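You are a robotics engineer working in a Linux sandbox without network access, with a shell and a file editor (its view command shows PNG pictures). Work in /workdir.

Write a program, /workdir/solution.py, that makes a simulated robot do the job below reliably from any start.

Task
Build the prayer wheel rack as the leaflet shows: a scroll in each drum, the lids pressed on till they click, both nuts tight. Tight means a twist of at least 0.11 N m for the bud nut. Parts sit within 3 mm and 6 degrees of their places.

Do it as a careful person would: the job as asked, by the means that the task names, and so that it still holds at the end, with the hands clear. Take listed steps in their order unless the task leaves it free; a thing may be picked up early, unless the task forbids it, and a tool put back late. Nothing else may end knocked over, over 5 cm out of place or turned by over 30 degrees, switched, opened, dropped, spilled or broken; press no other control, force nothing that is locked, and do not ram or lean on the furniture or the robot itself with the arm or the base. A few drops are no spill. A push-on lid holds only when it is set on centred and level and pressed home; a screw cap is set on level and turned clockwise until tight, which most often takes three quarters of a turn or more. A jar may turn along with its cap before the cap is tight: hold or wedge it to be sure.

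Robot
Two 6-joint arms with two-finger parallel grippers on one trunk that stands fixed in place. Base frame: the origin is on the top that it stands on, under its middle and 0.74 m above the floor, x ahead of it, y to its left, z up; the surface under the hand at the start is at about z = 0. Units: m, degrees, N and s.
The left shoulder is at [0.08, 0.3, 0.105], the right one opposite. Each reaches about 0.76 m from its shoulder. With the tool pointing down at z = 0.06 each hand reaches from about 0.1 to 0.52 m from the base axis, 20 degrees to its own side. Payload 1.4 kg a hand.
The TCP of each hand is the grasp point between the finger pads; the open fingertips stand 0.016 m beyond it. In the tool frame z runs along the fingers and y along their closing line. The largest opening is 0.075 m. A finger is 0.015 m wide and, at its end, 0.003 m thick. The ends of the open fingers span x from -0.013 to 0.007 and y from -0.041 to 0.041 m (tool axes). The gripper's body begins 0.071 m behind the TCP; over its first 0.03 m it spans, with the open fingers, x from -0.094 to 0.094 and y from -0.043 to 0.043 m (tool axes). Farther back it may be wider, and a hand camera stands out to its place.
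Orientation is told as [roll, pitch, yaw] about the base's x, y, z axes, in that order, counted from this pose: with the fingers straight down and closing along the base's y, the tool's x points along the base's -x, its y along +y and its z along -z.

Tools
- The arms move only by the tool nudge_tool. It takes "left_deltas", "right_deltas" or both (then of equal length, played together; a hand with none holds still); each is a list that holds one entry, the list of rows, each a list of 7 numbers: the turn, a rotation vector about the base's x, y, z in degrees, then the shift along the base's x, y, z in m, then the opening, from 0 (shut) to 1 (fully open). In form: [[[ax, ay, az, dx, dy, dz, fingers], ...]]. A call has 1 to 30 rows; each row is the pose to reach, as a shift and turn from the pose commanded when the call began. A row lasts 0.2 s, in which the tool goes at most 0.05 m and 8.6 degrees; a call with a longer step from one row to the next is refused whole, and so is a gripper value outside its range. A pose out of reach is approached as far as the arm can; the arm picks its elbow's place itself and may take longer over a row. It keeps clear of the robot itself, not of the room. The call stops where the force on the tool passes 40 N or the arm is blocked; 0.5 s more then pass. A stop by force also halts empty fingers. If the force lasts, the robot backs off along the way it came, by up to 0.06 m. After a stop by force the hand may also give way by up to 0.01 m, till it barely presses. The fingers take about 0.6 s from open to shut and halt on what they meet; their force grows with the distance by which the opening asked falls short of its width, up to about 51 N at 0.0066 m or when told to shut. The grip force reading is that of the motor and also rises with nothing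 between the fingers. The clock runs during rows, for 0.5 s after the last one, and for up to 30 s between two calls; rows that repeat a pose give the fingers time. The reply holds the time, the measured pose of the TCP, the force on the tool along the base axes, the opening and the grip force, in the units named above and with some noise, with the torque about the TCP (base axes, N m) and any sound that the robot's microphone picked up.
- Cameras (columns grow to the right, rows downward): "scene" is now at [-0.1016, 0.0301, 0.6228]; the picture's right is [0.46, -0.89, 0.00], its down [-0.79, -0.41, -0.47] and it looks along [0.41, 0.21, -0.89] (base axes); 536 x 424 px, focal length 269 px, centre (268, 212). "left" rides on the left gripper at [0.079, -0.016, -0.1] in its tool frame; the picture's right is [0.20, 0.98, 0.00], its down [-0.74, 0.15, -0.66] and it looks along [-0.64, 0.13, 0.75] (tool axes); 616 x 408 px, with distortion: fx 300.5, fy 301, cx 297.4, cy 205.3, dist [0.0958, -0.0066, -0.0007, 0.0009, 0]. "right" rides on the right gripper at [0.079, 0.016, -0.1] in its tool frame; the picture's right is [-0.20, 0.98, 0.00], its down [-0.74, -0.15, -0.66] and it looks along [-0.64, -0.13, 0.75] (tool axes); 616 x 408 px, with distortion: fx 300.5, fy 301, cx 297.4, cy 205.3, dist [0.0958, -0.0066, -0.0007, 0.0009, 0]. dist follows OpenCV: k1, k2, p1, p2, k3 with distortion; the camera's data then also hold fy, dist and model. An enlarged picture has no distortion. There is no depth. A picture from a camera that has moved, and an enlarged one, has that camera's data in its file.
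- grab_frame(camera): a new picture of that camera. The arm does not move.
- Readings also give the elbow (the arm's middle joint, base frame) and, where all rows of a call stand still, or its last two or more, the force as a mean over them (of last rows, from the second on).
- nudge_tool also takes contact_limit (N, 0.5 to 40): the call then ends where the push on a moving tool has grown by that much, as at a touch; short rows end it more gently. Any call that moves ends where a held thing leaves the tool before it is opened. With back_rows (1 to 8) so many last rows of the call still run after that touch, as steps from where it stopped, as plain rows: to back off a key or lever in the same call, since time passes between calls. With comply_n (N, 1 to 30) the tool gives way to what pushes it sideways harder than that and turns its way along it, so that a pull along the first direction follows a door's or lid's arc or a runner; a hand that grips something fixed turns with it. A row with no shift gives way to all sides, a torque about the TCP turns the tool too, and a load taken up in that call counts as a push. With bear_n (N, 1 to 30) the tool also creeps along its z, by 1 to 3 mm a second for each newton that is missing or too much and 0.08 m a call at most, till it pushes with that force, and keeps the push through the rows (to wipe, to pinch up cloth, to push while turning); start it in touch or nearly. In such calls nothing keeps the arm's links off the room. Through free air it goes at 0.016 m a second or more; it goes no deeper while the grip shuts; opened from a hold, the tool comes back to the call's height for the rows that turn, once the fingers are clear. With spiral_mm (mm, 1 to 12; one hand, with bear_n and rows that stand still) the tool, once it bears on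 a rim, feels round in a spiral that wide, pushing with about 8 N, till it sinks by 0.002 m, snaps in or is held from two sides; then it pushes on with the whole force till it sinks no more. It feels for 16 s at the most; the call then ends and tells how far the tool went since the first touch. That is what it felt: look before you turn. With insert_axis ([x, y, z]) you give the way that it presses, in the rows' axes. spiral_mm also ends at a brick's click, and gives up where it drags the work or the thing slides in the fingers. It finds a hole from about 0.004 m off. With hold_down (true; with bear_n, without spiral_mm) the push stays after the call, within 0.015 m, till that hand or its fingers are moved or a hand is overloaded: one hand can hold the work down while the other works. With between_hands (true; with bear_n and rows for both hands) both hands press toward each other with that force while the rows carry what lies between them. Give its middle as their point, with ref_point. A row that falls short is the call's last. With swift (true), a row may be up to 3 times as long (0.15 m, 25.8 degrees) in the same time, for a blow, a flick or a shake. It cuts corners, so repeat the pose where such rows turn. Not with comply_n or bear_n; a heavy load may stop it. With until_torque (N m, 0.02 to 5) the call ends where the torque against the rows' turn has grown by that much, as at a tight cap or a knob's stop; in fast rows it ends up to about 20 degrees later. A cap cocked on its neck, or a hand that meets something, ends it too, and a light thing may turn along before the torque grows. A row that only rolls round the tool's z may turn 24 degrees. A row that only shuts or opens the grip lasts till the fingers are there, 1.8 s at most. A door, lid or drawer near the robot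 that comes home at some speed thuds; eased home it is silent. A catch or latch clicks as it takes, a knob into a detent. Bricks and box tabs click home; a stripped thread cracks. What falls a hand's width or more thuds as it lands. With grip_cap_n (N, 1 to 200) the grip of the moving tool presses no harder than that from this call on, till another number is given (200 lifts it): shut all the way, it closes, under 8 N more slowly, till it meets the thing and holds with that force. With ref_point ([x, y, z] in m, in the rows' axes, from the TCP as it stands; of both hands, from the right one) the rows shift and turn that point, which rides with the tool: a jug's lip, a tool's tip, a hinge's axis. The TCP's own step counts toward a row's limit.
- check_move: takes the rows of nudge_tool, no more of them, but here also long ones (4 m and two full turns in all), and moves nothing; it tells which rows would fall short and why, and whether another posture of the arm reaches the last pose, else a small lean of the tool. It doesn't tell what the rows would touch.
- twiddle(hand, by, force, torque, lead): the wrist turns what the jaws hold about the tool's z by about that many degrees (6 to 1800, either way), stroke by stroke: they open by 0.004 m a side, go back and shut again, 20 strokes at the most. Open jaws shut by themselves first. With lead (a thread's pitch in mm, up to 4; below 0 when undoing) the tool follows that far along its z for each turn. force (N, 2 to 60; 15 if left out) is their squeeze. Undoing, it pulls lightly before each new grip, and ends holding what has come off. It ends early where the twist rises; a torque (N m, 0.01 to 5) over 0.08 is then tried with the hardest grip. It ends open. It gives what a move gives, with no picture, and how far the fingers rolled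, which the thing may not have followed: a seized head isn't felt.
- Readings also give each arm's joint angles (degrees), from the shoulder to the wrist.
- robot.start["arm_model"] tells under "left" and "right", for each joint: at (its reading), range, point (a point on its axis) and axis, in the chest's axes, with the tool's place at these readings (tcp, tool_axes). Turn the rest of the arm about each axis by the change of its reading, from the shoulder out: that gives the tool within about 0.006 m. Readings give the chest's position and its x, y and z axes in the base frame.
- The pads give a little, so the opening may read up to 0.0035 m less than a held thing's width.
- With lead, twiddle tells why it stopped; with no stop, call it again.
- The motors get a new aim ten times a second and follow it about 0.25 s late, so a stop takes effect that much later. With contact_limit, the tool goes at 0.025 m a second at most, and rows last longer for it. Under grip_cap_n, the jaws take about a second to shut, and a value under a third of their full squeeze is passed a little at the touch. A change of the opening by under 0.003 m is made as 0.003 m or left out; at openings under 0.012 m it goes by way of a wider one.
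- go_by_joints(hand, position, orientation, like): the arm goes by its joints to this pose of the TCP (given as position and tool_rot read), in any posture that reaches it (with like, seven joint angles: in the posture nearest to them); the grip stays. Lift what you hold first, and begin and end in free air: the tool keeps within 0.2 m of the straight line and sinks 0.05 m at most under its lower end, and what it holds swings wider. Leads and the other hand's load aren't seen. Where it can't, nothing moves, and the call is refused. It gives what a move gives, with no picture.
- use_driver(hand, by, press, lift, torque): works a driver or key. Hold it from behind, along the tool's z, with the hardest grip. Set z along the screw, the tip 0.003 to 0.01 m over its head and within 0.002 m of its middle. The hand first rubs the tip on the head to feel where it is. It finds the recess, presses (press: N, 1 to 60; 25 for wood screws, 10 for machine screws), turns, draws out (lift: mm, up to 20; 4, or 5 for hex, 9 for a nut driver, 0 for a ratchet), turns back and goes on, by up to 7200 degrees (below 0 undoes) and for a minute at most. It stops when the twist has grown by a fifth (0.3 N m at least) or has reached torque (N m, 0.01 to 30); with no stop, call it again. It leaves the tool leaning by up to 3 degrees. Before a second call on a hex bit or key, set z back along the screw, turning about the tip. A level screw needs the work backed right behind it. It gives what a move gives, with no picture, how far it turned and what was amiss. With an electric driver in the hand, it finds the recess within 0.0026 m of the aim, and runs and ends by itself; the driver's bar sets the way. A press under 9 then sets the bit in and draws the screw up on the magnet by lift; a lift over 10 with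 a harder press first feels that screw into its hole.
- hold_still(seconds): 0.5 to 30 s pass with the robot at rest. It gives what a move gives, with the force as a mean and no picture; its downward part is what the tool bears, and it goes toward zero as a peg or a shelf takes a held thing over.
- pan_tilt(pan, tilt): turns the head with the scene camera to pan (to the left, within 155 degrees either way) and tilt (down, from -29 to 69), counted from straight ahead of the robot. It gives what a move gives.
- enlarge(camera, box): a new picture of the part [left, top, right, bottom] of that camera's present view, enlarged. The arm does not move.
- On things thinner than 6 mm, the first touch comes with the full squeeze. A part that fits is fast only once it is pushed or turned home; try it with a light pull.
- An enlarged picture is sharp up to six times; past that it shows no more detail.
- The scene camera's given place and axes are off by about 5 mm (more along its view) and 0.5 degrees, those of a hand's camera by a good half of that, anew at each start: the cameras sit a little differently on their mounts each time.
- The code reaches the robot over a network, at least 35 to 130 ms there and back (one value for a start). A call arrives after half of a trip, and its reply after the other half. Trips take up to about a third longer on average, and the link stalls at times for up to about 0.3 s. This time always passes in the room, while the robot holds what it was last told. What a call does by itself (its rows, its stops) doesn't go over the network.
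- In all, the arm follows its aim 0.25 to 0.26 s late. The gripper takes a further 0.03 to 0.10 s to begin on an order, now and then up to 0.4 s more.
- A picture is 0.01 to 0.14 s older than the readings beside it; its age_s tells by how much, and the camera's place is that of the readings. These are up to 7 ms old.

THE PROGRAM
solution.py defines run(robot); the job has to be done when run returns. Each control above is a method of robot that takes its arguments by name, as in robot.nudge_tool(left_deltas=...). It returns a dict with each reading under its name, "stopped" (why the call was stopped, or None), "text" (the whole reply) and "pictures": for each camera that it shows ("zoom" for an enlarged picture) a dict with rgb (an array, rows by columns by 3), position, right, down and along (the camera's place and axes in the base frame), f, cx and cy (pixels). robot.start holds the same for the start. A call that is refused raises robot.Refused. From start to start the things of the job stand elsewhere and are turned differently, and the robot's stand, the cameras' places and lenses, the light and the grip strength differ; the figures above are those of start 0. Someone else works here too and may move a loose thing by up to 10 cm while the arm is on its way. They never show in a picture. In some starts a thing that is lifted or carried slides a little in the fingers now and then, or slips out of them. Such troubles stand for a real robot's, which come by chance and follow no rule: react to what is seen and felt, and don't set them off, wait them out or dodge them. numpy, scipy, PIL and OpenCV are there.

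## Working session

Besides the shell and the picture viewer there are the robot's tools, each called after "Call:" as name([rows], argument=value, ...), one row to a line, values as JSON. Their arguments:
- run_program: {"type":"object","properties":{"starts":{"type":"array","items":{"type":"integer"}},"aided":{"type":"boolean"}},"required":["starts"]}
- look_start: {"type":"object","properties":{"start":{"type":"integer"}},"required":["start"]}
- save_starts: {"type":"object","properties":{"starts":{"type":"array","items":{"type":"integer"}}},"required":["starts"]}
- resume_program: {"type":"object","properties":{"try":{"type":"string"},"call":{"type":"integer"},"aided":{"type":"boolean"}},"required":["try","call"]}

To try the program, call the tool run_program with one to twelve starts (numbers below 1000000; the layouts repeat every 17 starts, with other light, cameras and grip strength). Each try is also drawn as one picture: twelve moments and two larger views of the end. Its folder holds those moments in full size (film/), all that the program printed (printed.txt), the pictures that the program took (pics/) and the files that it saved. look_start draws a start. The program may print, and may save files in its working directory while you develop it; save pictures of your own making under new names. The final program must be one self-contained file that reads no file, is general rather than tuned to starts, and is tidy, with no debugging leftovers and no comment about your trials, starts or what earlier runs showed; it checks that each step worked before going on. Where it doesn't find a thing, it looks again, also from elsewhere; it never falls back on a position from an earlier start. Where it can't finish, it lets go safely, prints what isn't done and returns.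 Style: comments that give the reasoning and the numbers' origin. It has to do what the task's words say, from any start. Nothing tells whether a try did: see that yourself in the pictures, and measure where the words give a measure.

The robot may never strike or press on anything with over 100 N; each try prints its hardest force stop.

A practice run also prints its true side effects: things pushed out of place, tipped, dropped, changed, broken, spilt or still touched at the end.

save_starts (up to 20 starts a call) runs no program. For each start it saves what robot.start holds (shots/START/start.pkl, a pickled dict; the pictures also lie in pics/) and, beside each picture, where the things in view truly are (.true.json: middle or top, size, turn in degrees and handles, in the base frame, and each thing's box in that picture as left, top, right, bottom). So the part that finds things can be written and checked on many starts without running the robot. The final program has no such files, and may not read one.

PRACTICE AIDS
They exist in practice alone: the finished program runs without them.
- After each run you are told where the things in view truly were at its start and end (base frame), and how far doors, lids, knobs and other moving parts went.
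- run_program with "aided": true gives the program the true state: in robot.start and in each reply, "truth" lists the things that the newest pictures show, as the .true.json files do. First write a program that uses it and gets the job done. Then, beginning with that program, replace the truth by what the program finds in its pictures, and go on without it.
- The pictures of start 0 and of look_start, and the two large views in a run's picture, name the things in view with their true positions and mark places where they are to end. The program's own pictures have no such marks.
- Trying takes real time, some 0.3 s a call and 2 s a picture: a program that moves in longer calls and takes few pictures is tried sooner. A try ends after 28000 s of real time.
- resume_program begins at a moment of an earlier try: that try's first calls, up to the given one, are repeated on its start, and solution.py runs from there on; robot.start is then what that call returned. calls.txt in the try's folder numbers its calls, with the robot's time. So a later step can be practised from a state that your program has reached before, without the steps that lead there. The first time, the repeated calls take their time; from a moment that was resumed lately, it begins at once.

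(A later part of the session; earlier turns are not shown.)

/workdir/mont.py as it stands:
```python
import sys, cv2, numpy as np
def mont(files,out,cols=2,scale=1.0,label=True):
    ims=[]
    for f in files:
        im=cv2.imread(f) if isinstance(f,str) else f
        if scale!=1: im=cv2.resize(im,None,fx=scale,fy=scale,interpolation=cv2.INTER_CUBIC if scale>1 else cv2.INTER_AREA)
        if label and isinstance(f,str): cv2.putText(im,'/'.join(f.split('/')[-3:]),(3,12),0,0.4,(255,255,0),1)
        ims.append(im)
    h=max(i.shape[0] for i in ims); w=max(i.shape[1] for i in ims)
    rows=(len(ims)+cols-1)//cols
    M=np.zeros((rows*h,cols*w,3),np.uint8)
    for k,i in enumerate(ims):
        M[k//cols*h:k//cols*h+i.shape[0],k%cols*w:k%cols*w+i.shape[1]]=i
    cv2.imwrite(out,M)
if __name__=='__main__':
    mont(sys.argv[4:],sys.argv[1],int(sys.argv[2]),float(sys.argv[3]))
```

```bash
cd /workdir && cat src/e_world.py
```

```text
# ---------------------------------------------------------------------------------------------
# Looking: finding the things, keeping track of them, and mapping what else stands on the table
# ---------------------------------------------------------------------------------------------

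CELL = 0.01
GRID = np.stack([*np.meshgrid(np.arange(-0.35, 0.95, CELL), np.arange(-1.1, 1.1, CELL), indexing="ij"),
                 np.zeros((130, 220))], -1)
ROUND = ("bush", "nut", "scroll", "lid", "drum")


def from_bases(P):
    """Distance on the table to the nearer arm's base."""
    return np.hypot(P[..., 0] - 0.06, np.abs(P[..., 1]) - 0.3)


def disc(radius):
    return cv2.getStructuringElement(cv2.MORPH_ELLIPSE, (2 * int(radius) + 1,) * 2)


def silhouette(view, shapes, T):
    mask = np.zeros(view.size[::-1], np.uint8)
    for shape in shapes:
        points = apply(T, shape.outline(inv(T)[:3, 3])[0])
        points = points[points[:, 2] > 0.02]
        if len(points) > 2:
            uv = np.clip(view.project(points), -3000, 3000)
            cv2.fillConvexPoly(mask, cv2.convexHull(np.round(uv).astype(np.int32)), 1)
    return mask


class Rig:
    """The robot with what is known about it and about the table."""

    def __init__(self, robot):
        self.robot, self.belief = robot, Belief()
        self.arms = [Arm(self, hand) for hand in SIDE]
        self.head_mount = self.belief.add(spread(0.5, (5, 5, 8)))
        self.pan = None
        self.stand, self.things = None, []
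        self.bare, self.covered = np.zeros((2,) + GRID.shape[:2], bool)
        self.map_clutter()

    def call(self, name, **arguments):
        reply = getattr(self.robot, name)(**arguments)
        count_call(name, reply)  #DEV
        for arm in self.arms if "left_position" in reply else ():
            arm.take(reply)
        return reply

    def loose(self, name=None):
        return [t for t in self.things if t.kind and not t.carrier and name in (None, t.name)]

    def picture(self, arm=None, box=None):
        """A view from that arm's camera (or the scene camera). It holds until the robot moves."""
        name = arm.hand if arm else "scene"
        view = View(self.call("enlarge", camera=name, box=box)["pictures"]["zoom"] if box else
                    self.call("grab_frame", camera=name)["pictures"][name])
        view.arm, x = arm, lambda: self.belief.x
        if arm:
            view.slots = np.r_[arm.slots(), arm.mount]
            view.camera = lambda: arm.pose() @ arm.lens @ step(x()[arm.mount])
        else:
            view.slots, view.camera = self.head_mount, lambda: view.told @ step(x()[self.head_mount])
        balls = [FIXED_BALLS] + [a.balls() if a is not arm else link_balls(a.hand, a.true(a.q))[:6] for a in self.arms]
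        balls = carried(inv(view.camera()), np.vstack(balls))
        for (u, v), (_, _, depth, radius) in zip(view.project(balls[:, :3]), balls):
            if depth > 1.5 * radius and abs(u) + abs(v) < 5000:
                cv2.circle(view.blocked, (int(u), int(v)), int(view.f[0] * radius / depth), 1.0, -1)
        return view

    def closer(self, view, point, size):
        """The view enlarged to that far round a point, or the view itself where that gains little."""
        p = apply(inv(view.camera()), point)
        half = np.maximum(view.f[1] * size * norm(p) / p[2] ** 2 / view.size[1], 1 / 12) * view.size
        if p[2] < 0.05 or half[0] > 0.3 * view.size[0]:
            return view
        middle = np.clip(view.project(p), half + 1, view.size - half - 1)
        return self.picture(view.arm, [int(v) for v in np.r_[middle - half, middle + half]])

    def screens(self, view, T, size, but=None):
        """What may hide something of that size at T before the camera."""
        to_camera, found = inv(view.camera()), []
        for thing in self.things:
            pose = to_camera @ thing.pose()
            apart = norm(unit(pose[:3, 3]) - unit(T[:3, 3]))
            if thing is not but and apart < 1.2 * (size / norm(T[:3, 3]) + thing.size / norm(pose[:3, 3])):
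                found.append((pose, thing.shapes))
        if view.arm:
            found.append((to_camera @ view.arm.pose(), finger_shapes(view.arm.width)))
        return found

    def measure(self, view, shapes, pose, slots, others, doubt=0.0):
        """Fit shapes to a view near where they are expected. Returns what Belief.learn takes, or None."""
        prior, J, cov = self.belief.predict(pose, slots)
        cov = cov + doubt

        def merit(found):
            d = gap(prior, found[0])
            return found[2] * min(found[3] / 40, 1) - 0.002 * d @ inv(cov) @ d

        best = fit(view, shapes, prior, prior, cov, others)
        blur = np.sqrt(np.trace(cov[3:, 3:])) * view.f[0] / norm(prior[:3, 3])  # in pixels
        for seed in range(int(np.clip(blur / 2.5, best[2] < 0.7, 4))):  # one search alone can go astray
            start = search(view, shapes, prior, 2 * cov, others, seed)
            best = max(best, fit(view, shapes, start, prior, cov, others), key=merit)
        T, after, share, count = best
        d = gap(prior, T)
        good = share > 0.5 and count >= 20 and d @ inv(cov) @ d < 36
        show_fit(view, shapes, prior, T, others, cov, after, share, count, good)  #DEV
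        return (pose, J, cov, T, after) if good else None

    def observe(self, view, thing, *doubts):
        """Find a thing in a view, allowing in turn for its having shifted by each of the doubts."""
        def pose():
            return inv(view.camera()) @ thing.pose()

        others = self.screens(view, pose(), thing.size, thing)
        for doubt in doubts or (0.0,):
            found = self.measure(view, thing.shapes, pose, np.r_[view.slots, thing.slots()], others, doubt)
            if found:
                self.belief.loosen(thing.slot, doubt)
                self.belief.learn(*found)
                return True
        return False

    def in_sight(self, view, thing):
        """Whether most of a thing's outline should show in a view."""
        T = inv(view.camera()) @ thing.pose()
        P, N, _ = outline(thing.shapes, T, self.screens(view, T, thing.size, thing))
        return T[2, 3] > 0.05 and in_pixels(view, T, P, N)[3].sum() > 0.6 * len(outline(thing.shapes, T)[0])

    def observe_fingers(self, view):
        """The fingers in their own camera's picture tell how the camera sits on the hand."""
        arm = view.arm
        found = self.measure(view, finger_shapes(arm.width), lambda: inv(view.camera()) @ arm.pose(), arm.mount, ())
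        if found:
            self.belief.learn(*found)

    def explained(self, view, margin=3 * MM):
        """The pixels taken up by the robot and by the things already known, with a margin."""
        to_camera, mask = inv(view.camera()), view.blocked > 0
        for thing in self.things + [view.arm] * bool(view.arm):
            T = to_camera @ thing.pose()
            if T[2, 3] > 0.03:
                shapes = finger_shapes(thing.width) if thing is view.arm else thing.shapes
                mask |= cv2.dilate(silhouette(view, shapes, T), disc(1.5 + view.f[0] * margin / T[2, 3])) > 0
        return mask

    def likeness(self, view, shapes, pose, cov):
        """How well a model, searched for near a pose, matches: its score (0 if it doesn't) and pose."""
        camera = view.camera()
        prior = inv(camera) @ pose
        others = self.screens(view, prior, 0.16 if shapes[0].colour == "red" else 0.06)
        T, _, share, count = fit(view, shapes, search(view, shapes, prior, cov, others, count=240), prior, cov, others)
        body = silhouette(view, [s for s in shapes if s.colour != "steel"], T)
        rim = cv2.dilate(body, disc(2 + view.f[0] * 4 * MM / T[2, 3])) > cv2.dilate(body, disc(1))
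        body, rim = (body > 0) & view.fresh, rim & view.fresh
        if share < 0.45 or count < 0.55 * len(outline(shapes, T)[0]) or not body.any() or not rim.any():
            return 0, None
        material = view.maps[shapes[0].colour]
        fill, spill, wood = material[body].mean(), material[rim].mean(), view.maps["wood"][rim].mean()
        log("  like", [k for k in SHAPES if SHAPES[k] is shapes], (camera @ T)[:3, 3], "share %.2f fill %.2f spill %.2f wood %.2f" % (share, fill, spill, wood))  #DEV
        # A part is filled with its material and has table round it; the leaflet's drawings have paper.
        return (share + fill - 2 * spill if fill > 0.7 and spill < 0.35 and wood > 0.3 else 0), camera @ T

    def adopt(self, view, name, pose):
        flat = shift(*pose[:2, 3]) @ turn(2, heading(pose[:3, 0]))
        thing = Thing(self.belief, name, flat, on_table(15, 0.1 if name in ROUND else 3))
        if self.observe(view, thing):
            self.things.append(thing)
            self.stand = thing if name == "stand" else self.stand
            log("found", name, thing.pose()[:3, 3], heading(thing.pose()[:3, 0]))  #DEV
            return True
        return False

    def find_lacquered(self, view, name):
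        """Look for the stand or the rail: the red as seen from above is matched with a rectangle."""
        base = SHAPES[name][0]
        uv = view.project(apply(inv(view.camera()), GRID.reshape(-1, 3) + 1.5 * base.half[2] * UP))
        shown = view.inside(uv) & (sample((~self.explained(view)).astype(np.float32), uv) > 0.5)
        red = ((2 * sample(view.maps["red"], uv) - 1) * shown).reshape(GRID.shape[:2]).astype(np.float32)
        offsets, yaws, scores = np.mgrid[-20:21, -20:21].transpose(1, 2, 0) * CELL, np.arange(0, 180, 4), []
        for yaw in yaws:
            beyond = (np.abs(offsets @ turn(2, yaw)[:2, :2]) - base.half[:2]).max(-1)
            inner, band = ramp(beyond, CELL / 2, -CELL / 2), (beyond > CELL) & (beyond < 3 * CELL)
            scores.append(cv2.filter2D(red, -1, inner / inner.sum() - 0.5 * band / band.sum()))
        scores = np.array(scores) * (from_bases(GRID) < 0.8)
        for _ in range(3):
            k, i, j = np.unravel_index(scores.argmax(), scores.shape)
            if scores[k, i, j] < 0.4:
                break
            close = self.closer(view, GRID[i, j] + 0.03 * UP, 0.2)
            close.fresh = ~self.explained(close)
            score, pose = self.likeness(close, SHAPES[name], shift(*GRID[i, j]) @ turn(2, yaws[k]),
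                                        spread((0.7, 0.7, 4), (25, 15, 6)))
            if score and self.adopt(close, name, pose):
                return
            scores[:, norm(GRID - GRID[i, j], axis=-1) < 0.06] = 0

    def scan(self, view):
        """Bring the list of things in line with a view: drop what has gone, add what is new."""
        to_camera = inv(view.camera())
        for part in self.loose():
            T = to_camera @ part.pose()
            P = outline(part.shapes, T, self.screens(view, T, part.size, part))[0]
            points = apply(T, 0.6 * P + 0.2 * part.kind.height * UP)
            uv = view.project(points)
            uv = uv[view.shows(uv) & (points[:, 2] > 0.05)]
            if len(uv) > 0.7 * len(outline(part.shapes, T)[0]):
                slack = disc(view.f[0] * 6 * MM / T[2, 3])
                if sample(cv2.dilate(view.maps[part.shapes[0].colour], slack), uv).mean() < 0.25:
                    log("gone", part.name, part.pose()[:3, 3])  #DEV
                    self.things.remove(part)
        for name in ("stand", "rail"):
            if not any(t.name == name for t in self.things) and (self.stand or name == "stand"):
                self.find_lacquered(view, name)
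        tried = []
        while True:
            brass = ((view.maps["copper"] > 0.3) & ~self.explained(view)).astype(np.uint8)
            _, _, stats, middles = cv2.connectedComponentsWithStats(brass)
            for area, middle in sorted(zip(stats[1:, 4], map(tuple, middles[1:])), reverse=True):
                point = view.on_level(view.camera(), np.array(middle), 0.012)
                if point is None or from_bases(point) > 0.85 or any(norm(point - p) < 0.012 for p in tried):
                    continue
                # A bush, the smallest part, shows some 300 square mm; the largest about ten times that.
                if 80 < area * (apply(to_camera, point)[2] / view.f[0] / MM) ** 2 < 12000 and area >= 3:
                    tried.append(point)
                    if self.identify(self.closer(view, point, 0.06), point):
                        break
            else:
                return

    def identify(self, view, point):
        """Try each kind of round part at a spot of brass colour, and adopt the best that matches."""
        view.fresh, eye, matches = ~self.explained(view, MM), view.camera()[:3, 3], []
        for name in ROUND:
            centre = eye + (point - eye) * (eye[2] - KINDS[name].height / 2) / (eye[2] - point[2])
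            matches.append((*self.likeness(view, SHAPES[name], shift(*centre[:2]),
                                           spread((0.7, 0.7, 0.1), (10, 10, 2))), name))
        score, pose, name = max(matches, key=lambda match: match[0])
        return score > 1.0 and self.adopt(view, name, pose)

    def note_table(self, view):
        """Note where a view shows bare table, and where something that isn't of the job covers it."""
        points = apply(inv(view.camera()), GRID)
        uv = view.project(points)
        near = cv2.dilate(self.explained(view, 8 * MM).astype(np.uint8), disc(0.03 * view.f[0]))
        shown = view.inside(uv) & (points[..., 2] > 0.05)
        wood = sample(view.maps["wood"], uv) > 0.5
        self.bare |= shown & wood
        self.covered |= shown & ~wood & (sample(near, uv) == 0)
        self.map_clutter()

    def map_clutter(self):
        """Signed distance to the nearest patch that was never seen bare (jars, leaflet, walls)."""
        clutter = cv2.morphologyEx((self.covered & ~self.bare).astype(np.uint8), cv2.MORPH_OPEN, disc(1))
        clutter = cv2.morphologyEx(clutter, cv2.MORPH_CLOSE, disc(2))
        outside, inside = (np.minimum(cv2.distanceTransform(m, cv2.DIST_L2, 5), 50) for m in (1 - clutter, clutter))
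        self.clutter = (outside - inside) * CELL - CELL

    def from_clutter(self, P):
        """Clearance of points from the clutter. Its height isn't seen: it is taken to be a jar's at
        the edge, and to rise steeply behind that, as the leaflet does."""
        d = sample(self.clutter, (P[..., 1::-1] - GRID[0, 0, 1::-1]) / CELL)
        return np.maximum(d, P[..., 2] - np.clip(0.115 - 3 * (d + 0.03), 0.115, 0.3))

    def overview(self, pan):
        """The scene camera's view at that pan, tilted so as to take in 0.1 to 1 m from the post."""
        if pan != self.pan:
            self.call("pan_tilt", pan=pan, tilt=58)
            self.pan = pan
        return self.picture()

    def survey(self):
        for pan in (60, 0, -60)[::1 if self.pan == 60 else -1]:
            view = self.overview(pan)
            if self.stand:  # seen again from another pan, it shows how the camera sits on the head
                self.observe(self.closer(view, apply(self.stand.pose(), 0.04 * UP), 0.17), self.stand)
            self.scan(view)
            if self.stand:
                self.note_table(view)
```

```bash
cd /workdir && cat src/f_plan.py src/g_skills.py src/h_job.py
```

```text
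# ---------------------------------------------------------------------------------------------
# Planning: which arm takes a part at which angle, and by which way it gets there
# ---------------------------------------------------------------------------------------------

YAWS = np.arange(0, 360, 12)
TILTS = (-36, -24, -12, 0, 10, 20, 30, 40, 48, 55)
DROPS = np.array([0, 4, 8, 12, 16, 20, 24, 28, 33, 40]) * MM
RELAY = 3.0  # what it costs to set a part down on the way, on the scale of the other costs


def apart(A, B):
    """For each set of balls in A, its least clearance from the balls B."""
    d = norm(A[..., :, None, :3] - B[..., None, :, :3], axis=-1) - A[..., :, None, 3] - B[..., None, :, 3]
    return d.min((-1, -2))


def room(rig, arm, Q, width, load=None, skip=None):
    """For each posture, the least clearance of arm, hand and load (balls in tool axes) from all else."""
    if not len(Q):
        return np.zeros(0)
    true = arm.true(Q)
    tool, limbs = forward(arm.hand, true), link_balls(arm.hand, true)
    balls = hand_balls(arm.hand, width)
    balls = balls if load is None else np.vstack([balls, load])
    hand = carried(tool, balls)
    both = np.concatenate([hand, limbs[:, 6:]], 1)
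    P, r = both[..., :3], both[..., 3]
    d = np.minimum(rig.from_clutter(P), P[..., 2] + 0.012 * (r < 3.5 * MM)) - r  # tips may skim the table
    solids = [(t.pose(), t.shapes, t.size) for t in rig.things if t is not skip and t.carrier is not arm]
    for pose, shapes, size in solids + [(np.eye(4), FOOT_PLATES, 0.42)]:
        near = norm(P - pose[:3, 3], axis=-1) - r < size + 0.05
        near &= P[..., 2] - r < pose[2, 3] + (0.06 if shapes is FOOT_PLATES else 0.18)
        local = apply(inv(pose), P[near])
        d[near] = np.minimum(d[near], np.min([s.distance(local) for s in shapes], 0) - r[near])
    other = next(a for a in rig.arms if a is not arm).balls()
    other = np.vstack([other[:13], other[13::10] + [0, 0, 0, 0.02], FIXED_BALLS])
    other = other[norm(other[:, None, :3] - tool[:, :3, 3], axis=-1).min(1) < 0.35]
    least = np.minimum(d.min(1), apart(hand[:, ::2], limbs[:, :5]))
    return np.minimum(least, apart(both, other)) if len(other) else least


def lifted(arm, T, height):
    """Poses that far above T. Where the wrist can't keep the orientation up there, it leans outward."""
    out = shift(z=height) @ T
    about = turn(2, heading(T[..., :3, 3] - base_of(arm.hand)))
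    for lean in (4, 8, 14, 22, 32):
        short = room_in_joints(arm.posture(out)) < 3
        if not short.any():
            break
        leaning = about @ turn(1, -lean) @ inv(about) @ T
        leaning[..., :3, 3] = out[..., :3, 3]
        out = np.where(short[..., None, None], leaning, out)
    return out


def grasp(kind, tilt, along=0.0):
    """The tool's pose in an upright part's axes. The tips' lowest corner is at the kind's height."""
    R = pointing(0, tilt)
    lowest = apply(R, np.array([[FINGER[0][1], 0, FINGER[0][0]], [FINGER[0][2], 0, FINGER[0][0]]]) * MM)[:, 2].min()
    pad = apply(R, kind.pad)
    return shift(along - pad[0], 0, kind.low - lowest) @ R


def grasps(kind):
    """The ways to hold a kind of part, each with a cost: 20 degrees of tilt set the pads plumb."""
    alongs = (0, -0.03, 0.03) if kind.name == "rail" else (0,)
    return [(grasp(kind, tilt, along), ((tilt - 18) / 35) ** 2 + 30 * abs(along))
            for tilt in TILTS for along in alongs]


def headings(kind):
    return turn(2, (0, 180) if kind.name == "rail" else YAWS)


def open_width(kind):
    return min(kind.width + 0.022, OPEN)


def posture_cost(Q):
    """Far from the joints' limits and with a straight wrist is best; infinite where out of reach."""
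    margin = room_in_joints(Q)
    cost = 2 * np.exp(-np.maximum(margin, 0) / 5) + (Q[..., 4] / 50) ** 2 + (Q[..., 5] / 130) ** 2
    return np.where(margin > 2, cost, np.inf)


def tightness(clearance):
    return np.where(clearance > 0, 3 * np.exp(-np.maximum(clearance, 0) / 0.005), np.inf)


def table_costs(rig, arm, kind, poses, skip=None, load=None):
    """What it costs to come down to each of these tool poses on the table with open fingers."""
    flat = poses.reshape(-1, 4, 4)
    Q = arm.posture(flat)
    cost = posture_cost(Q)
    fine = np.flatnonzero(np.isfinite(cost))
    top = arm.posture(lifted(arm, flat[fine], 0.06))
    fine, top = fine[room_in_joints(top) > 2], top[room_in_joints(top) > 2]
    total = np.full(len(flat), np.inf)
    total[fine] = cost[fine] + tightness(np.minimum(room(rig, arm, Q[fine], open_width(kind), load, skip),
                                                    room(rig, arm, top, open_width(kind), load, skip)))
    return total.reshape(poses.shape[:-2])


def seat_costs(rig, arm, kind, poses):
    """For tool poses that hold a part on its seat: the cost, and how far above the seat the hand has
    to let go. Only bush, drum and scroll may slide the rest of the way."""
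    flat, rise = poses.reshape(-1, 4, 4), kind.tip - kind.seat
    cost = posture_cost(arm.posture(shift(z=rise + 0.008) @ flat))
    total, drop = np.full(len(flat), np.inf), np.zeros(len(flat))
    for height in DROPS if kind.name in ("bush", "drum", "scroll") else DROPS[:1]:
        fine = np.flatnonzero(cost + 60 * height < total)
        Q = arm.posture(shift(z=height) @ flat[fine])
        fine, Q = fine[room_in_joints(Q) > 2], Q[room_in_joints(Q) > 2]
        here = cost[fine] + 60 * height + 0.5 * tightness(room(rig, arm, Q, kind.width + 0.007) - MM)
        drop[fine[here < total[fine]]] = height
        total[fine] = np.minimum(total[fine], here)
    return total.reshape(poses.shape[:-2]), drop.reshape(poses.shape[:-2])


def free_spots(rig, part):
    """Poses on bare table between the arms where a part can be set down to be taken anew."""
    known = np.array([t.pose()[:2, 3] for t in rig.things] + [base_of(hand)[:2] for hand in SIDE], np.float32)
    hull, outline_balls, found = cv2.convexHull(known), part_balls(part.name), []
    bare = cv2.erode(cv2.morphologyEx(rig.bare.astype(np.uint8), cv2.MORPH_CLOSE, disc(4)), disc(3))
    yaws = range(0, 180, 30) if part.name == "rail" else (0,)
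    for x, y, yaw in itertools.product(np.arange(0.12, 0.44, 0.03), np.arange(-0.24, 0.25, 0.03), yaws):
        T = shift(x, y) @ turn(2, yaw)
        P = apply(T, outline_balls[:, :3])
        if cv2.pointPolygonTest(hull, (x, y), True) > -0.05 and sample(bare, (P[:, 1::-1] - GRID[0, 0, 1::-1]) / CELL).all():
            found.append((T, P))
    P = np.array([P for _, P in found]).reshape(len(found), -1, 3)
    gaps = [s.distance(apply(inv(t.pose()), P)).min(1) for t in rig.things if t is not part for s in t.shapes[:1]]
    gaps += [s.distance(P).min(1) for s in FOOT_PLATES] + [rig.from_clutter(P).min(1)]
    score = np.minimum(np.min(gaps, 0), 0.06) - 0.1 * np.array([abs(T[1, 3]) + abs(T[0, 3] - 0.25) for T, _ in found])
    spots = []
    for i in np.argsort(-score):
        if np.min(gaps, 0)[i] > 0.02 and all(norm(found[i][0] - T) > 0.07 for T in spots) and len(spots) < 8:
            spots.append(found[i][0])
    return spots


def seat_of(rig, kind, place):
    return rig.stand.pose() @ shift(place * MM, 0, kind.seat)


def choose(rig, parts, places):
    """Which of these parts goes on next, and how: (part, place, arm, hold, facing, spot). The tool's
    pose in the part's axes is facing @ hold; spot is where to hand it on, if one hold won't do."""
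    kind = parts[0].kind
    holds, liking = map(np.array, zip(*grasps(kind)))

    def on_table_at(pose, part):  # by arm, hold and facing
        return np.array([table_costs(rig, arm, kind, pose @ headings(kind) @ holds[:, None], part) for arm in rig.arms])

    takes = [on_table_at(part.pose(), part) + liking[:, None] for part in parts]
    gives = [np.array([seat_costs(rig, arm, kind, seat_of(rig, kind, place) @ headings(kind) @ holds[:, None])[0].min(1)
                       for arm in rig.arms]) for place in places]
    direct = np.array([[(take + give[..., None]).min() for give in gives] for take in takes])
    relayed = np.array([[take.min() + (give + liking).min() + RELAY for give in gives] for take in takes])
    costs = np.minimum(np.minimum(direct, relayed), 99)
    count = min(costs.shape)
    pairs = min((list(zip(p, s)) for p in itertools.combinations(range(len(parts)), count)
                 for s in itertools.permutations(range(len(places)), count)), key=lambda pairs: sum(costs[p] for p in pairs))
    i, j = min(pairs, key=lambda pair: costs[pair])
    options = [(takes[i] + gives[j][..., None], None)]
    for spot in free_spots(rig, parts[i]) if relayed[i, j] < direct[i, j] else ():
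        there = on_table_at(spot, parts[i]).min(2)
        options.append((takes[i] + there[..., None] + (there + liking + gives[j]).min() + RELAY, spot))
    total, spot = min(options, key=lambda option: option[0].min())
    a, g, h = np.unravel_index(total.argmin(), total.shape)
    log("PLAN", kind.name, parts[i].pose()[:3, 3], places[j], rig.arms[a].hand, "grasp", g, "facing", h, "cost %.2f take %.2f give %.2f" % (total.min(), takes[i].min(), gives[j].min()), None if spot is None else spot[:2, 3])  #DEV
    if not np.isfinite(total.min()):
        raise Setback(f"no arm can take the {kind.name} to its place")
    return parts[i], places[j], rig.arms[a], holds[g], headings(kind)[h], spot


def tucked(arm, base):
    """A posture drawn in toward the arm's base, the fingertips well above the stand and the jars."""
    place = shift(*base_of(arm.hand)[:2]) @ turn(2, base) @ shift(0.23, 0, 0.21)
    return inverse(arm.hand, place @ pointing(0, 22))


def travel(rig, arm, goal):
    """Go to a posture by the way that best combines shortness and clearance."""
    load = carried(arm.load.local(), part_balls(arm.load.name)) if arm.load else None
    escapes = []
    for q in (arm.q, goal):
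        T = forward(arm.hand, arm.true(q))
        high, home = arm.posture(lifted(arm, T, max(0.19 - T[2, 3], 0.02))), tucked(arm, q[0])
        escapes.append([[], [home]] + [[high], [high, home]] * bool(room_in_joints(high) > 2))
    ways = [out + back[::-1] + [goal] for out in escapes[0] for back in escapes[1]]
    paths = [arm.spaced(way, 0.025, 10, arm.q) for way in ways]
    clear = np.split(room(rig, arm, np.vstack(paths), max(arm.width, arm.opening * OPEN), load),
                     np.cumsum([len(path) for path in paths])[:-1])
    costs = [0.04 * len(c) + np.exp(-np.maximum(c, -0.03) / 0.012).sum() + 30 * (c.min() < 0) for c in clear]
    best = int(np.argmin(costs))
    log("travel", arm.hand, "way", best, "of", len(ways), "rows", len(paths[best]), "room %.3f" % clear[best].min(), goal)  #DEV
    if clear[best].min() < min(room(rig, arm, arm.q[None], arm.width, load)[0], 0) - 0.004:
        raise Setback(f"no clear way for the {arm.hand} arm")
    arm.swing(ways[best])


def park(rig, arm, outward=60):
    goal = tucked(arm, outward * SIDE[arm.hand])
    if np.abs(arm.q - goal).max() > 3:
        travel(rig, arm, goal)


def outlooks(rig, arm, point, distances, margin):
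    """Postures from which the hand's camera sees a point above the fingers in its picture."""
    aims = [apply(arm.lens, d * unit(np.array([0, -0.3, 1]))) for d in distances]
    poses = np.array([shift(*point) @ pointing(YAWS, tilt) @ shift(*-aim)
                      for tilt in range(-30, 50, 10) for aim in aims]).reshape(-1, 4, 4)
    Q = arm.posture(poses)
    Q = Q[(room_in_joints(Q) > 5) & (np.abs(Q[:, 4]) < 45) & (np.abs(Q[:, 0]) < 110)]
    return Q[room(rig, arm, Q, OPEN) > margin]


# ---------------------------------------------------------------------------------------------
# Handling. Every move near a part ends with a picture and is corrected from it.
# ---------------------------------------------------------------------------------------------

# How far a thing may have moved since it was last seen; the smaller doubts are tried first.
ON_TABLE = (on_table(0.3), on_table(4, 1.5), on_table(40, 10))
IN_HAND = (spread((0.15, 0.3, 0.1), 0.15), spread((1.5, 6, 1), (4, 1, 4)), spread((3, 20, 2), (10, 1.5, 10)))


def look(rig, arm, thing=None):
    """Find the arm's load, and a thing on the table, in one picture of the hand's camera."""
    view = rig.picture(arm)
    if arm.load and not rig.observe(view, arm.load, *IN_HAND):
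        raise Setback(f"the {arm.load.name} isn't seen in the fingers")
    if thing and not rig.observe(view, thing, *ON_TABLE):
        raise Setback(f"the {thing.name} isn't seen where it was")
    return view


def align(rig, arm, thing, goal, point, degrees, mm):
    """Look and correct till the tool is at goal() within these limits, judged at one of its points."""
    weights = 1 / np.sqrt(np.diag(spread(degrees, mm)))

    def off():
        return norm(weights * miss(arm.pose(), goal(), point))

    for attempt in range(5):
        look(rig, arm, thing)
        log("align", thing.name, attempt, "off %.2f" % off(), miss(arm.pose(), goal(), point) * np.r_[[57.3] * 3, [1000] * 3])  #DEV
        if off() < 1 + 0.25 * attempt:
            return
        if norm(miss(arm.pose(), goal(), point)[3:]) > 4 * MM:
            arm.line(goal())
        for _ in range(3):
            if off() > 0.7:
                arm.trim(goal(), point, weights)
    raise Setback(f"the {arm.hand} hand doesn't come to rest at the {thing.name}")


def check_grip(arm, kind):
    """The pads give by up to 3.5 mm; outside of that the fingers hold something else, or nothing."""
    if not -4.5 * MM < arm.width - kind.width < 2 * MM:
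        raise Setback(f"the fingers read {arm.width / MM:.1f} mm on a {kind.name}")


def take(rig, arm, part, hold, facing):
    kind, planned = part.kind, part.pose()

    def goal(height=0.0):
        return shift(z=height) @ part.pose() @ facing @ hold

    arm.opening = open_width(kind) / OPEN
    travel(rig, arm, arm.posture(lifted(arm, goal(), 0.06)))
    look(rig, arm, part)
    if norm((part.pose() - planned)[:3, 3]) > 0.015:
        raise Setback(f"the {kind.name} isn't where the grasp was planned")
    above = kind.height - kind.low + 0.008  # the fingertips just clear the part's top
    arm.line(goal(above))
    align(rig, arm, part, lambda: goal(above), kind.pad, 3, (2.5, 2.5, 4))
    arm.line(goal(0.5 * MM), 0.008)
    align(rig, arm, part, goal, kind.pad, 2, (2, 2, 1.5))
    # The pads centre the part and square it to themselves; its other offsets stay as they were.
    offset = gap(inv(hold), inv(arm.pose()) @ part.pose() @ facing) * [0, 1, 0, 1, 0, 1]
    arm.set_fingers(0, kind.grip)
    check_grip(arm, kind)
    part.put(arm, inv(hold) @ step(offset), spread((0.7, 2, 0.5), (1.2, 0.5, 1.2)))
    arm.load = part
    arm.line(lifted(arm, arm.pose(), 0.02), 0.008)
    check_grip(arm, kind)
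    look(rig, arm)
    arm.line(lifted(arm, arm.pose(), 0.04), 0.02)


def let_go(rig, arm, carrier, pose, cov, rise):
    """Open a little, note where the load now is, and go straight up, clear of it."""
    part, arm.load = arm.load, None
    arm.set_fingers(part.kind.width + 0.007)
    part.put(carrier, pose, cov)
    arm.line(lifted(arm, arm.pose(), rise), 0.015, free=False)


def set_down(rig, arm, spot):
    """Stand the load on a free spot of the table."""
    part = arm.load
    poses = spot @ headings(part.kind) @ inv(part.local())
    costs = table_costs(rig, arm, part.kind, shift(z=2 * MM) @ poses)
    if not np.isfinite(costs.min()):
        raise Setback(f"the {part.name} can't be set down as it is held")
    facing = headings(part.kind)[costs.argmin()]

    def goal(height):
        return shift(z=height) @ spot @ facing @ inv(part.local())

    travel(rig, arm, arm.posture(lifted(arm, goal(0), 0.06)))
    check_grip(arm, part.kind)
    view = look(rig, arm)
    for landmark in rig.loose() + [rig.stand]:  # they tell how high the hand truly is here
        if rig.in_sight(view, landmark):
            rig.observe(view, landmark)
    arm.line(goal(0.01))
    arm.line(goal(-2 * MM), 0.005, free=False)
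    pose = part.pose()
    let_go(rig, arm, None, shift(*pose[:2, 3]) @ turn(2, heading(pose[:3, 0])), on_table(2, 1), 0.06)
    look(rig, arm, part)


def thread(rig, arm, place, facing):
    """Bring the load's hole over the tip of its spindle or stud, and 12 mm down on it."""
    part, kind = arm.load, arm.load.kind
    rise = kind.tip - kind.seat

    def goal(height):
        return shift(z=height) @ seat_of(rig, kind, place) @ facing @ inv(part.local())

    planned = rig.stand.pose()
    travel(rig, arm, arm.posture(lifted(arm, goal(rise + 0.008), 0.022)))
    check_grip(arm, kind)
    look(rig, arm, rig.stand)
    if norm((rig.stand.pose() - planned)[:3, 3]) > 0.015:
        raise Setback("the stand isn't where the way was planned")
    arm.line(goal(rise + 0.006), 0.008)
    # The holes are countersunk and catch a tip within 3 mm; the rail needs that at both studs.
    align(rig, arm, rig.stand, lambda: goal(rise + 0.005), part.local()[:3, 3],
          (1.5, 1.5, 0.45) if kind.name == "rail" else (1.5, 1.5, 10), (0.9, 0.9, 2.5))
    depth = max(rise - 0.012, 0.003)
    arm.line(goal(depth), 0.005, free=False)
    rig.belief.loosen(rig.stand.slot, on_table(0.5, 0.2))
    look(rig, arm, rig.stand)
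    error = gap(seat_of(rig, kind, place) @ shift(z=depth) @ facing, part.pose())
    log("threaded", error * np.r_[[57.3] * 3, [1000] * 3])  #DEV
    if norm(error[3:5]) > 2.5 * MM or error[5] > 5 * MM:
        arm.line(goal(rise + 0.01), free=False)
        raise Setback(f"the {kind.name} didn't go onto the tip")
    return goal


def put_on(rig, arm, place):
    part, kind = arm.load, arm.load.kind
    costs, drops = seat_costs(rig, arm, kind, seat_of(rig, kind, place) @ headings(kind) @ inv(part.local()))
    if not np.isfinite(costs.min()):
        raise Setback(f"the {kind.name} can't be put on as it is held")
    facing, drop = headings(kind)[costs.argmin()], drops[costs.argmin()]
    log("put_on", kind.name, place, "facing", costs.argmin(), "drop", drop, "cost %.2f" % costs.min())  #DEV
    goal = thread(rig, arm, place, facing)
    checkpoint(rig, "threaded")  #DEV
    arm.line(goal(drop + 0.5 * MM), 0.01, free=False)
    if kind.name == "lid":
        press_home(rig, arm, goal)
    let_go(rig, arm, rig.stand, shift(place * MM, 0, kind.seat) @ facing, spread((0.7, 0.7, 0.1), (0.5, 0.5, 0.7)),
           kind.tip - kind.seat - drop - kind.low + 0.025)
    rig.belief.loosen(rig.stand.slot, on_table(0.7, 0.3))
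    view = look(rig, arm, rig.stand)
    seen = rig.observe(view, part)
    log("SEATED", kind.name, place, seen, part.local()[:3, 3] / MM)  #DEV


def press_home(rig, arm, goal):
    pass


# ---------------------------------------------------------------------------------------------
# The job
# ---------------------------------------------------------------------------------------------

def prepare(rig):
    """Draw the arms in, find the things, and learn each arm's errors by looking at the stand."""
    for arm in rig.arms:
        rig.observe_fingers(rig.picture(arm))
        start = arm.pose()
        arm.swing([arm.posture(lifted(arm, shift(*-0.08 * (start[:3, 3] - base_of(arm.hand))) @ start, 0.05)),
                   tucked(arm, arm.q[0]), tucked(arm, 60 * SIDE[arm.hand])])
    rig.survey()
    if not rig.stand:
        raise Setback("the stand wasn't found")
    for arm in rig.arms:
        visited = []
        for margin in (0.07, 0.05, 0.04):
            Q = outlooks(rig, arm, apply(rig.stand.pose(), 0.05 * UP), (0.26, 0.33, 0.42, 0.52), margin)
            novelty = np.min([norm(Q - q, axis=1) for q in visited], 0) if visited else -norm(Q - tucked(arm, 0), axis=1)
            visited.append(Q[np.argmax(np.minimum(novelty, 70) - 0.1 * norm(Q - arm.q, axis=1))])
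            travel(rig, arm, visited[-1])
            view = rig.picture(arm)
            rig.observe(view, rig.stand)
            report(rig, arm)  #DEV
        rig.survey() if arm is rig.arms[0] else None
        park(rig, arm)


def open_places(rig, kind):
    taken = [t.anchor[0, 3] for t in rig.things if t.kind is kind and t.carrier is rig.stand]
    return [place for place in kind.places if all(abs(place * MM - x) > 0.01 for x in taken)]


def build(rig):
    for kind in KINDS.values():
        while open_places(rig, kind):
            checkpoint(rig, kind.name)  #DEV
            part, place, arm, hold, facing, spot = choose(rig, rig.loose(kind.name), open_places(rig, kind))
            park(rig, next(other for other in rig.arms if other is not arm))
            take(rig, arm, part, hold, facing)
            if spot is None:
                put_on(rig, arm, place)
            else:
                set_down(rig, arm, spot)


def run(robot):
    rig = Rig(robot)
    prepare(rig)
    report(rig)  #DEV
    build(rig)
```

```bash
cd /workdir && cat dev/hooks.py build.py dev/lib.py; ls runs; ls runs/012_start1; ls start0 start0/pics shots | head -60
```

```text
import pickle as _pk, os as _os, time as _time
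np.set_printoptions(linewidth=250,precision=3,suppress=True)
class DEV: f=None; calls=0; clock=0; truth=[]; n=0; pic=0; t0=_time.time(); quiet=False; rig=None; ft=[]; cmds=[]
def log(*a):
    if DEV.quiet: return
    if DEV.f is None: DEV.f=open('log.txt','w')
    print('%4d %6.1f'%(DEV.calls,DEV.clock),*[np.array2string(x,precision=4 if np.abs(x).max()<1 and x.shape==(3,) else 2,separator=' ',max_line_width=300) if isinstance(x,np.ndarray) and x.size else x for x in a],file=DEV.f,flush=True)
def count_call(name,reply):
    DEV.calls+=1; DEV.clock=reply.get('clock',DEV.clock)
    if reply.get('truth'): DEV.truth=reply['truth']
    t=reply['text']
    if name=='nudge_tool' and DEV.rig:
        for a in DEV.rig.arms: DEV.ft.append((DEV.calls,a.hand,reply[a.hand+'_joint angles'],reply.get(a.hand+'_mean force'),reply[a.hand+'_ft_force'],reply[a.hand+'_torque'],a.load is not None))
    if reply.get('stopped') or name not in('nudge_tool','grab_frame','enlarge','pan_tilt') or 'sound' in t.lower() or 'hear' in t.lower() or 'microphone' in t.lower(): log('TEXT',name,' | '.join(l for l in t.split('\n') if not l.startswith(('left_','right_','chest','clock','head pan')))[:700])
NAMES={'stand':'wheel stand','bush':'bearing bush','drum':'wheel drum','scroll':'paper scroll','lid':'drum lid','rail':'top rail','nut':'bud nut'}
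def report(rig,arm=None):
    x=rig.belief.x
    if arm: s=x[arm.slot]; log("calib",arm.hand,"zero",s[:6],"sag",s[6:10],"offset",s[10:13]*1000,"play",s[13:19],"drift",s[19:]*1000); return
    for t in rig.things: log('thing',t.name,t.pose()[:3,3],round(float(heading(t.pose()[:3,0])),1),type(t.carrier).__name__)
    im=np.dstack([rig.bare*120,rig.bare*120,rig.covered*120+(rig.clutter<0)*130]).astype(np.uint8)
    for t in rig.things: cv2.circle(im,tuple(int(v) for v in (t.pose()[1::-1,3]-GRID[0,0,1::-1])/CELL),2,(0,255,0),-1)
    cv2.imwrite('map.png',cv2.resize(im[::-1,::-1],None,fx=3,fy=3,interpolation=0))
def show_fit(view,shapes,prior,T,others,cov,after,share,count,good):
    name=([k for k in SHAPES if SHAPES[k] is shapes]+['fingers'])[0]; d=gap(prior,T)
    log('fit',name,view.arm.hand if view.arm else 'scene','OK' if good else 'BAD','share %.2f n %d maha %.1f'%(share,count,d@inv(cov)@d),'d',d*np.r_[[57.3]*3,[1000]*3],'sd',np.sqrt(np.diag(after))[3:]*1000)
    if name=='fingers' and good or DEV.quiet: return
    if not hasattr(view,'im'): view.im=cv2.resize(cv2.cvtColor(view.picture['rgb'],cv2.COLOR_RGB2BGR),None,fx=1.5,fy=1.5,interpolation=cv2.INTER_CUBIC); view.no=DEV.calls; cv2.putText(view.im,str(view.no),(5,20),0,0.7,(255,255,0),2)
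    P,M,C=outline(shapes,T,others); uv,n,g,ok=in_pixels(view,T,P,M)
    for p in uv[ok]: cv2.circle(view.im,tuple(int(x) for x in np.round(((p+.5)*1.5-.5)*8)),6,(0,255,0) if good else (255,0,255),-1,cv2.LINE_AA,3)
    _os.makedirs('fits',exist_ok=True); cv2.imwrite('fits/%04d.jpg'%view.no,view.im)
    if view.arm:
        DEV.n+=1; pic=dict(view.picture); pic['rgb']=cv2.imencode('.png',pic['rgb'])[1] if not good or share<0.65 or DEV.n%4==0 else None
        if pic['rgb'] is not None: _pk.dump((pic,name,prior,T,cov,[(p,([k for k in SHAPES if SHAPES[k] is s]+[view.arm.width])[0]) for p,s in others],share,good),open('fits/%04d_%s_%d.pkl'%(view.no,name,DEV.n),'wb'))

def dump_rig(rig):
    th=rig.things; ref=lambda c: None if c is None else ('arm',rig.arms.index(c)) if isinstance(c,Arm) else ('thing',th.index(c))
    skip=('rig','belief','robot','arms','things','stand','shapes','kind','carrier','load')
    own=lambda o:{k:v for k,v in vars(o).items() if k not in skip}
    return dict(calls=DEV.calls,rig=own(rig),belief=vars(rig.belief),stand=ref(rig.stand),arms=[(own(a),ref(a.load)) for a in rig.arms],things=[(own(t),ref(t.carrier)) for t in th])
def load_rig(robot,d):
    rig=Rig.__new__(Rig); vars(rig).update(d['rig']); rig.robot=robot; rig.belief=Belief(); vars(rig.belief).update(d['belief'])
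    rig.arms=[Arm.__new__(Arm) for _ in d['arms']]; rig.things=[Thing.__new__(Thing) for _ in d['things']]
    get=lambda r: None if r is None else (rig.arms if r[0]=='arm' else rig.things)[r[1]]
    for a,(v,l) in zip(rig.arms,d['arms']): vars(a).update(v); a.rig=rig; a.belief=rig.belief; a.load=get(l)
    for t,(v,c) in zip(rig.things,d['things']): vars(t).update(v); t.belief=rig.belief; t.shapes=SHAPES[t.name]; t.kind=KINDS.get(t.name); t.carrier=get(c)
    rig.stand=get(d['stand']); DEV.calls=d['calls']; DEV.rig=rig; return rig
def checkpoint(rig,tag):
    DEV.rig=rig
    if DEV.quiet: return
    _os.makedirs('ck',exist_ok=True); import gzip
    with gzip.open('ck/%d.pkl.gz'%DEV.calls,'wb',compresslevel=1) as f: _pk.dump(dump_rig(rig),f)
    log('CHECKPOINT',tag,'real %.0f'%(_time.time()-DEV.t0)); _pk.dump((DEV.ft,DEV.cmds),open('ft.pkl','wb'))
    if DEV.truth: log('TRUTH',' ; '.join('%s %s'%(t['name'][-6:],np.round(np.array(t['centre'])*1000,1)) for t in DEV.truth if t['name'] in NAMES.values() and t['centre'][2]>0.027))
def resume(robot,path):
    import gzip
    return load_rig(robot,_pk.load(gzip.open('/workdir/runs/'+path)))
import glob,sys,re
src=''.join(open(f).read() for f in sorted(glob.glob('/workdir/src/*.py')))
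if 'final' in sys.argv: src=''.join(l for l in src.splitlines(True) if not l.rstrip().endswith('#DEV'))
else: src+='\n\n'+open('/workdir/dev/hooks.py').read()+''.join('\n'+open('/workdir/dev/'+f).read() for f in sys.argv[1:])
compile(src,'solution.py','exec'); open('/workdir/solution.py','w').write(src); print(src.count('\n'),'lines')
import glob,os,sys,pickle,json,time
sys.path[:0]=['/workdir','/workdir/dev']
for _f in sorted(glob.glob('/workdir/src/*.py')): exec(compile(open(_f).read(),_f,'exec'))
exec(open('/workdir/dev/hooks.py').read())
from mont import mont
from scipy.spatial import cKDTree
np.set_printoptions(linewidth=220,precision=3,suppress=True)
def adjoint(T):
    R,t=T[:3,:3],T[:3,3]; A=np.zeros((6,6)); A[:3,:3]=A[3:,3:]=R; A[3:,:3]=np.cross(t,R.T).T; return A
def camcov(T,rot,mm):
    A=adjoint(inv(T)); return A@spread(rot,mm)@A.T
def draw(view,shapes,T,others=(),k=2,im=None,col=(0,255,0),gamma=1):
    if im is None: im=cv2.resize((255*(cv2.cvtColor(view.picture['rgb'],cv2.COLOR_RGB2BGR)/255.)**gamma).astype(np.uint8),None,fx=k,fy=k,interpolation=cv2.INTER_CUBIC)
    P,M,C=outline(shapes,T,others); uv,n,g,ok=in_pixels(view,T,P,M)
    for p in uv[ok]: cv2.circle(im,tuple(int(x) for x in np.round(((p+.5)*k-.5)*8)),7,col,-1,cv2.LINE_AA,3)
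    return im
def refine(make,dims,free,obs,iters=6,reaches=(6,4,3),minshare=0.35,prior=0.05):
    """obs: list of [view,T,cov,T0,others,extra kwargs]"""
    dims=dict(dims)
    for it in range(iters):
        A=np.eye(len(free))*prior; b=np.zeros(len(free)); shares=[]; rs=[]
        for o in obs:
            v,T,cov,T0,others,kw=o; S=make(**dims,**kw)
            T,c,sh,n=fit(v,S,T,T0,cov,others,reaches=reaches); F=fit.last; o[1]=T; shares.append(sh)
            if sh<minshare: continue
            P0,M0,_=outline(S,T,others); D=[]; g=norm(F['J'][:,3:],axis=1)
            for k in free:
                d=dict(dims); d[k]+=0.01; P1,M1,_=outline(make(**d,**kw),T,others)
                j=cKDTree(np.c_[P1,M1*0.003]).query(np.c_[F['P'],F['M']*0.003])[1]
                D.append(np.clip(((P1[j]-F['P'])*F['M']).sum(1)/0.01,-0.002,0.002)*g)
            D=np.array(D).T; w=F['w']; J=F['J']; W=inv(cov); H=J.T@(J*w[:,None])+W; B=J.T@(D*w[:,None])
            A+=D.T@(D*w[:,None])-B.T@np.linalg.solve(H,B); b+=D.T@(w*F['res'])-B.T@np.linalg.solve(H,J.T@(w*F['res'])-W@gap(T0,T)); rs.append(np.sqrt((w*F['res']**2).sum()/w.sum()))
        x=np.linalg.solve(A,b)
        for k,dx in zip(free,x): dims[k]+=float(np.clip(dx,-1.5,1.5))
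        if it in(0,iters-1): print(it,'share %.2f/%.2f rms %.3f'%(np.median(shares),min(shares),np.median(rs)),{k:round(dims[k],2) for k in free})
    print('sd',np.round(np.sqrt(np.diag(inv(A))),2))
    return dims
def read_pose(r,h):
    T=shift(*r[h+'_position']); T[:3,:3]=Rotation.from_euler('xyz',r[h+'_tool_rot'],degrees=True).as_matrix(); return T@DOWN
002_start1
003_start1
004_start1
005_start1
006_start1
007_start1
007_start11
008_start1
009_start1
010_start1
011_start1
011_start18
011_start35
012_start1
calls.txt
ck
film
film.png
fits
ft.pkl
log.txt
map.png
pics
printed.txt
solution.py
shots:
0
1
10
11
12
13
14
15
16
2
3
4
5
6
7
8
9

start0:
pics

start0/pics:
000_left.json
000_left.png
000_right.json
000_right.png
000_scene.json
000_scene.png
```

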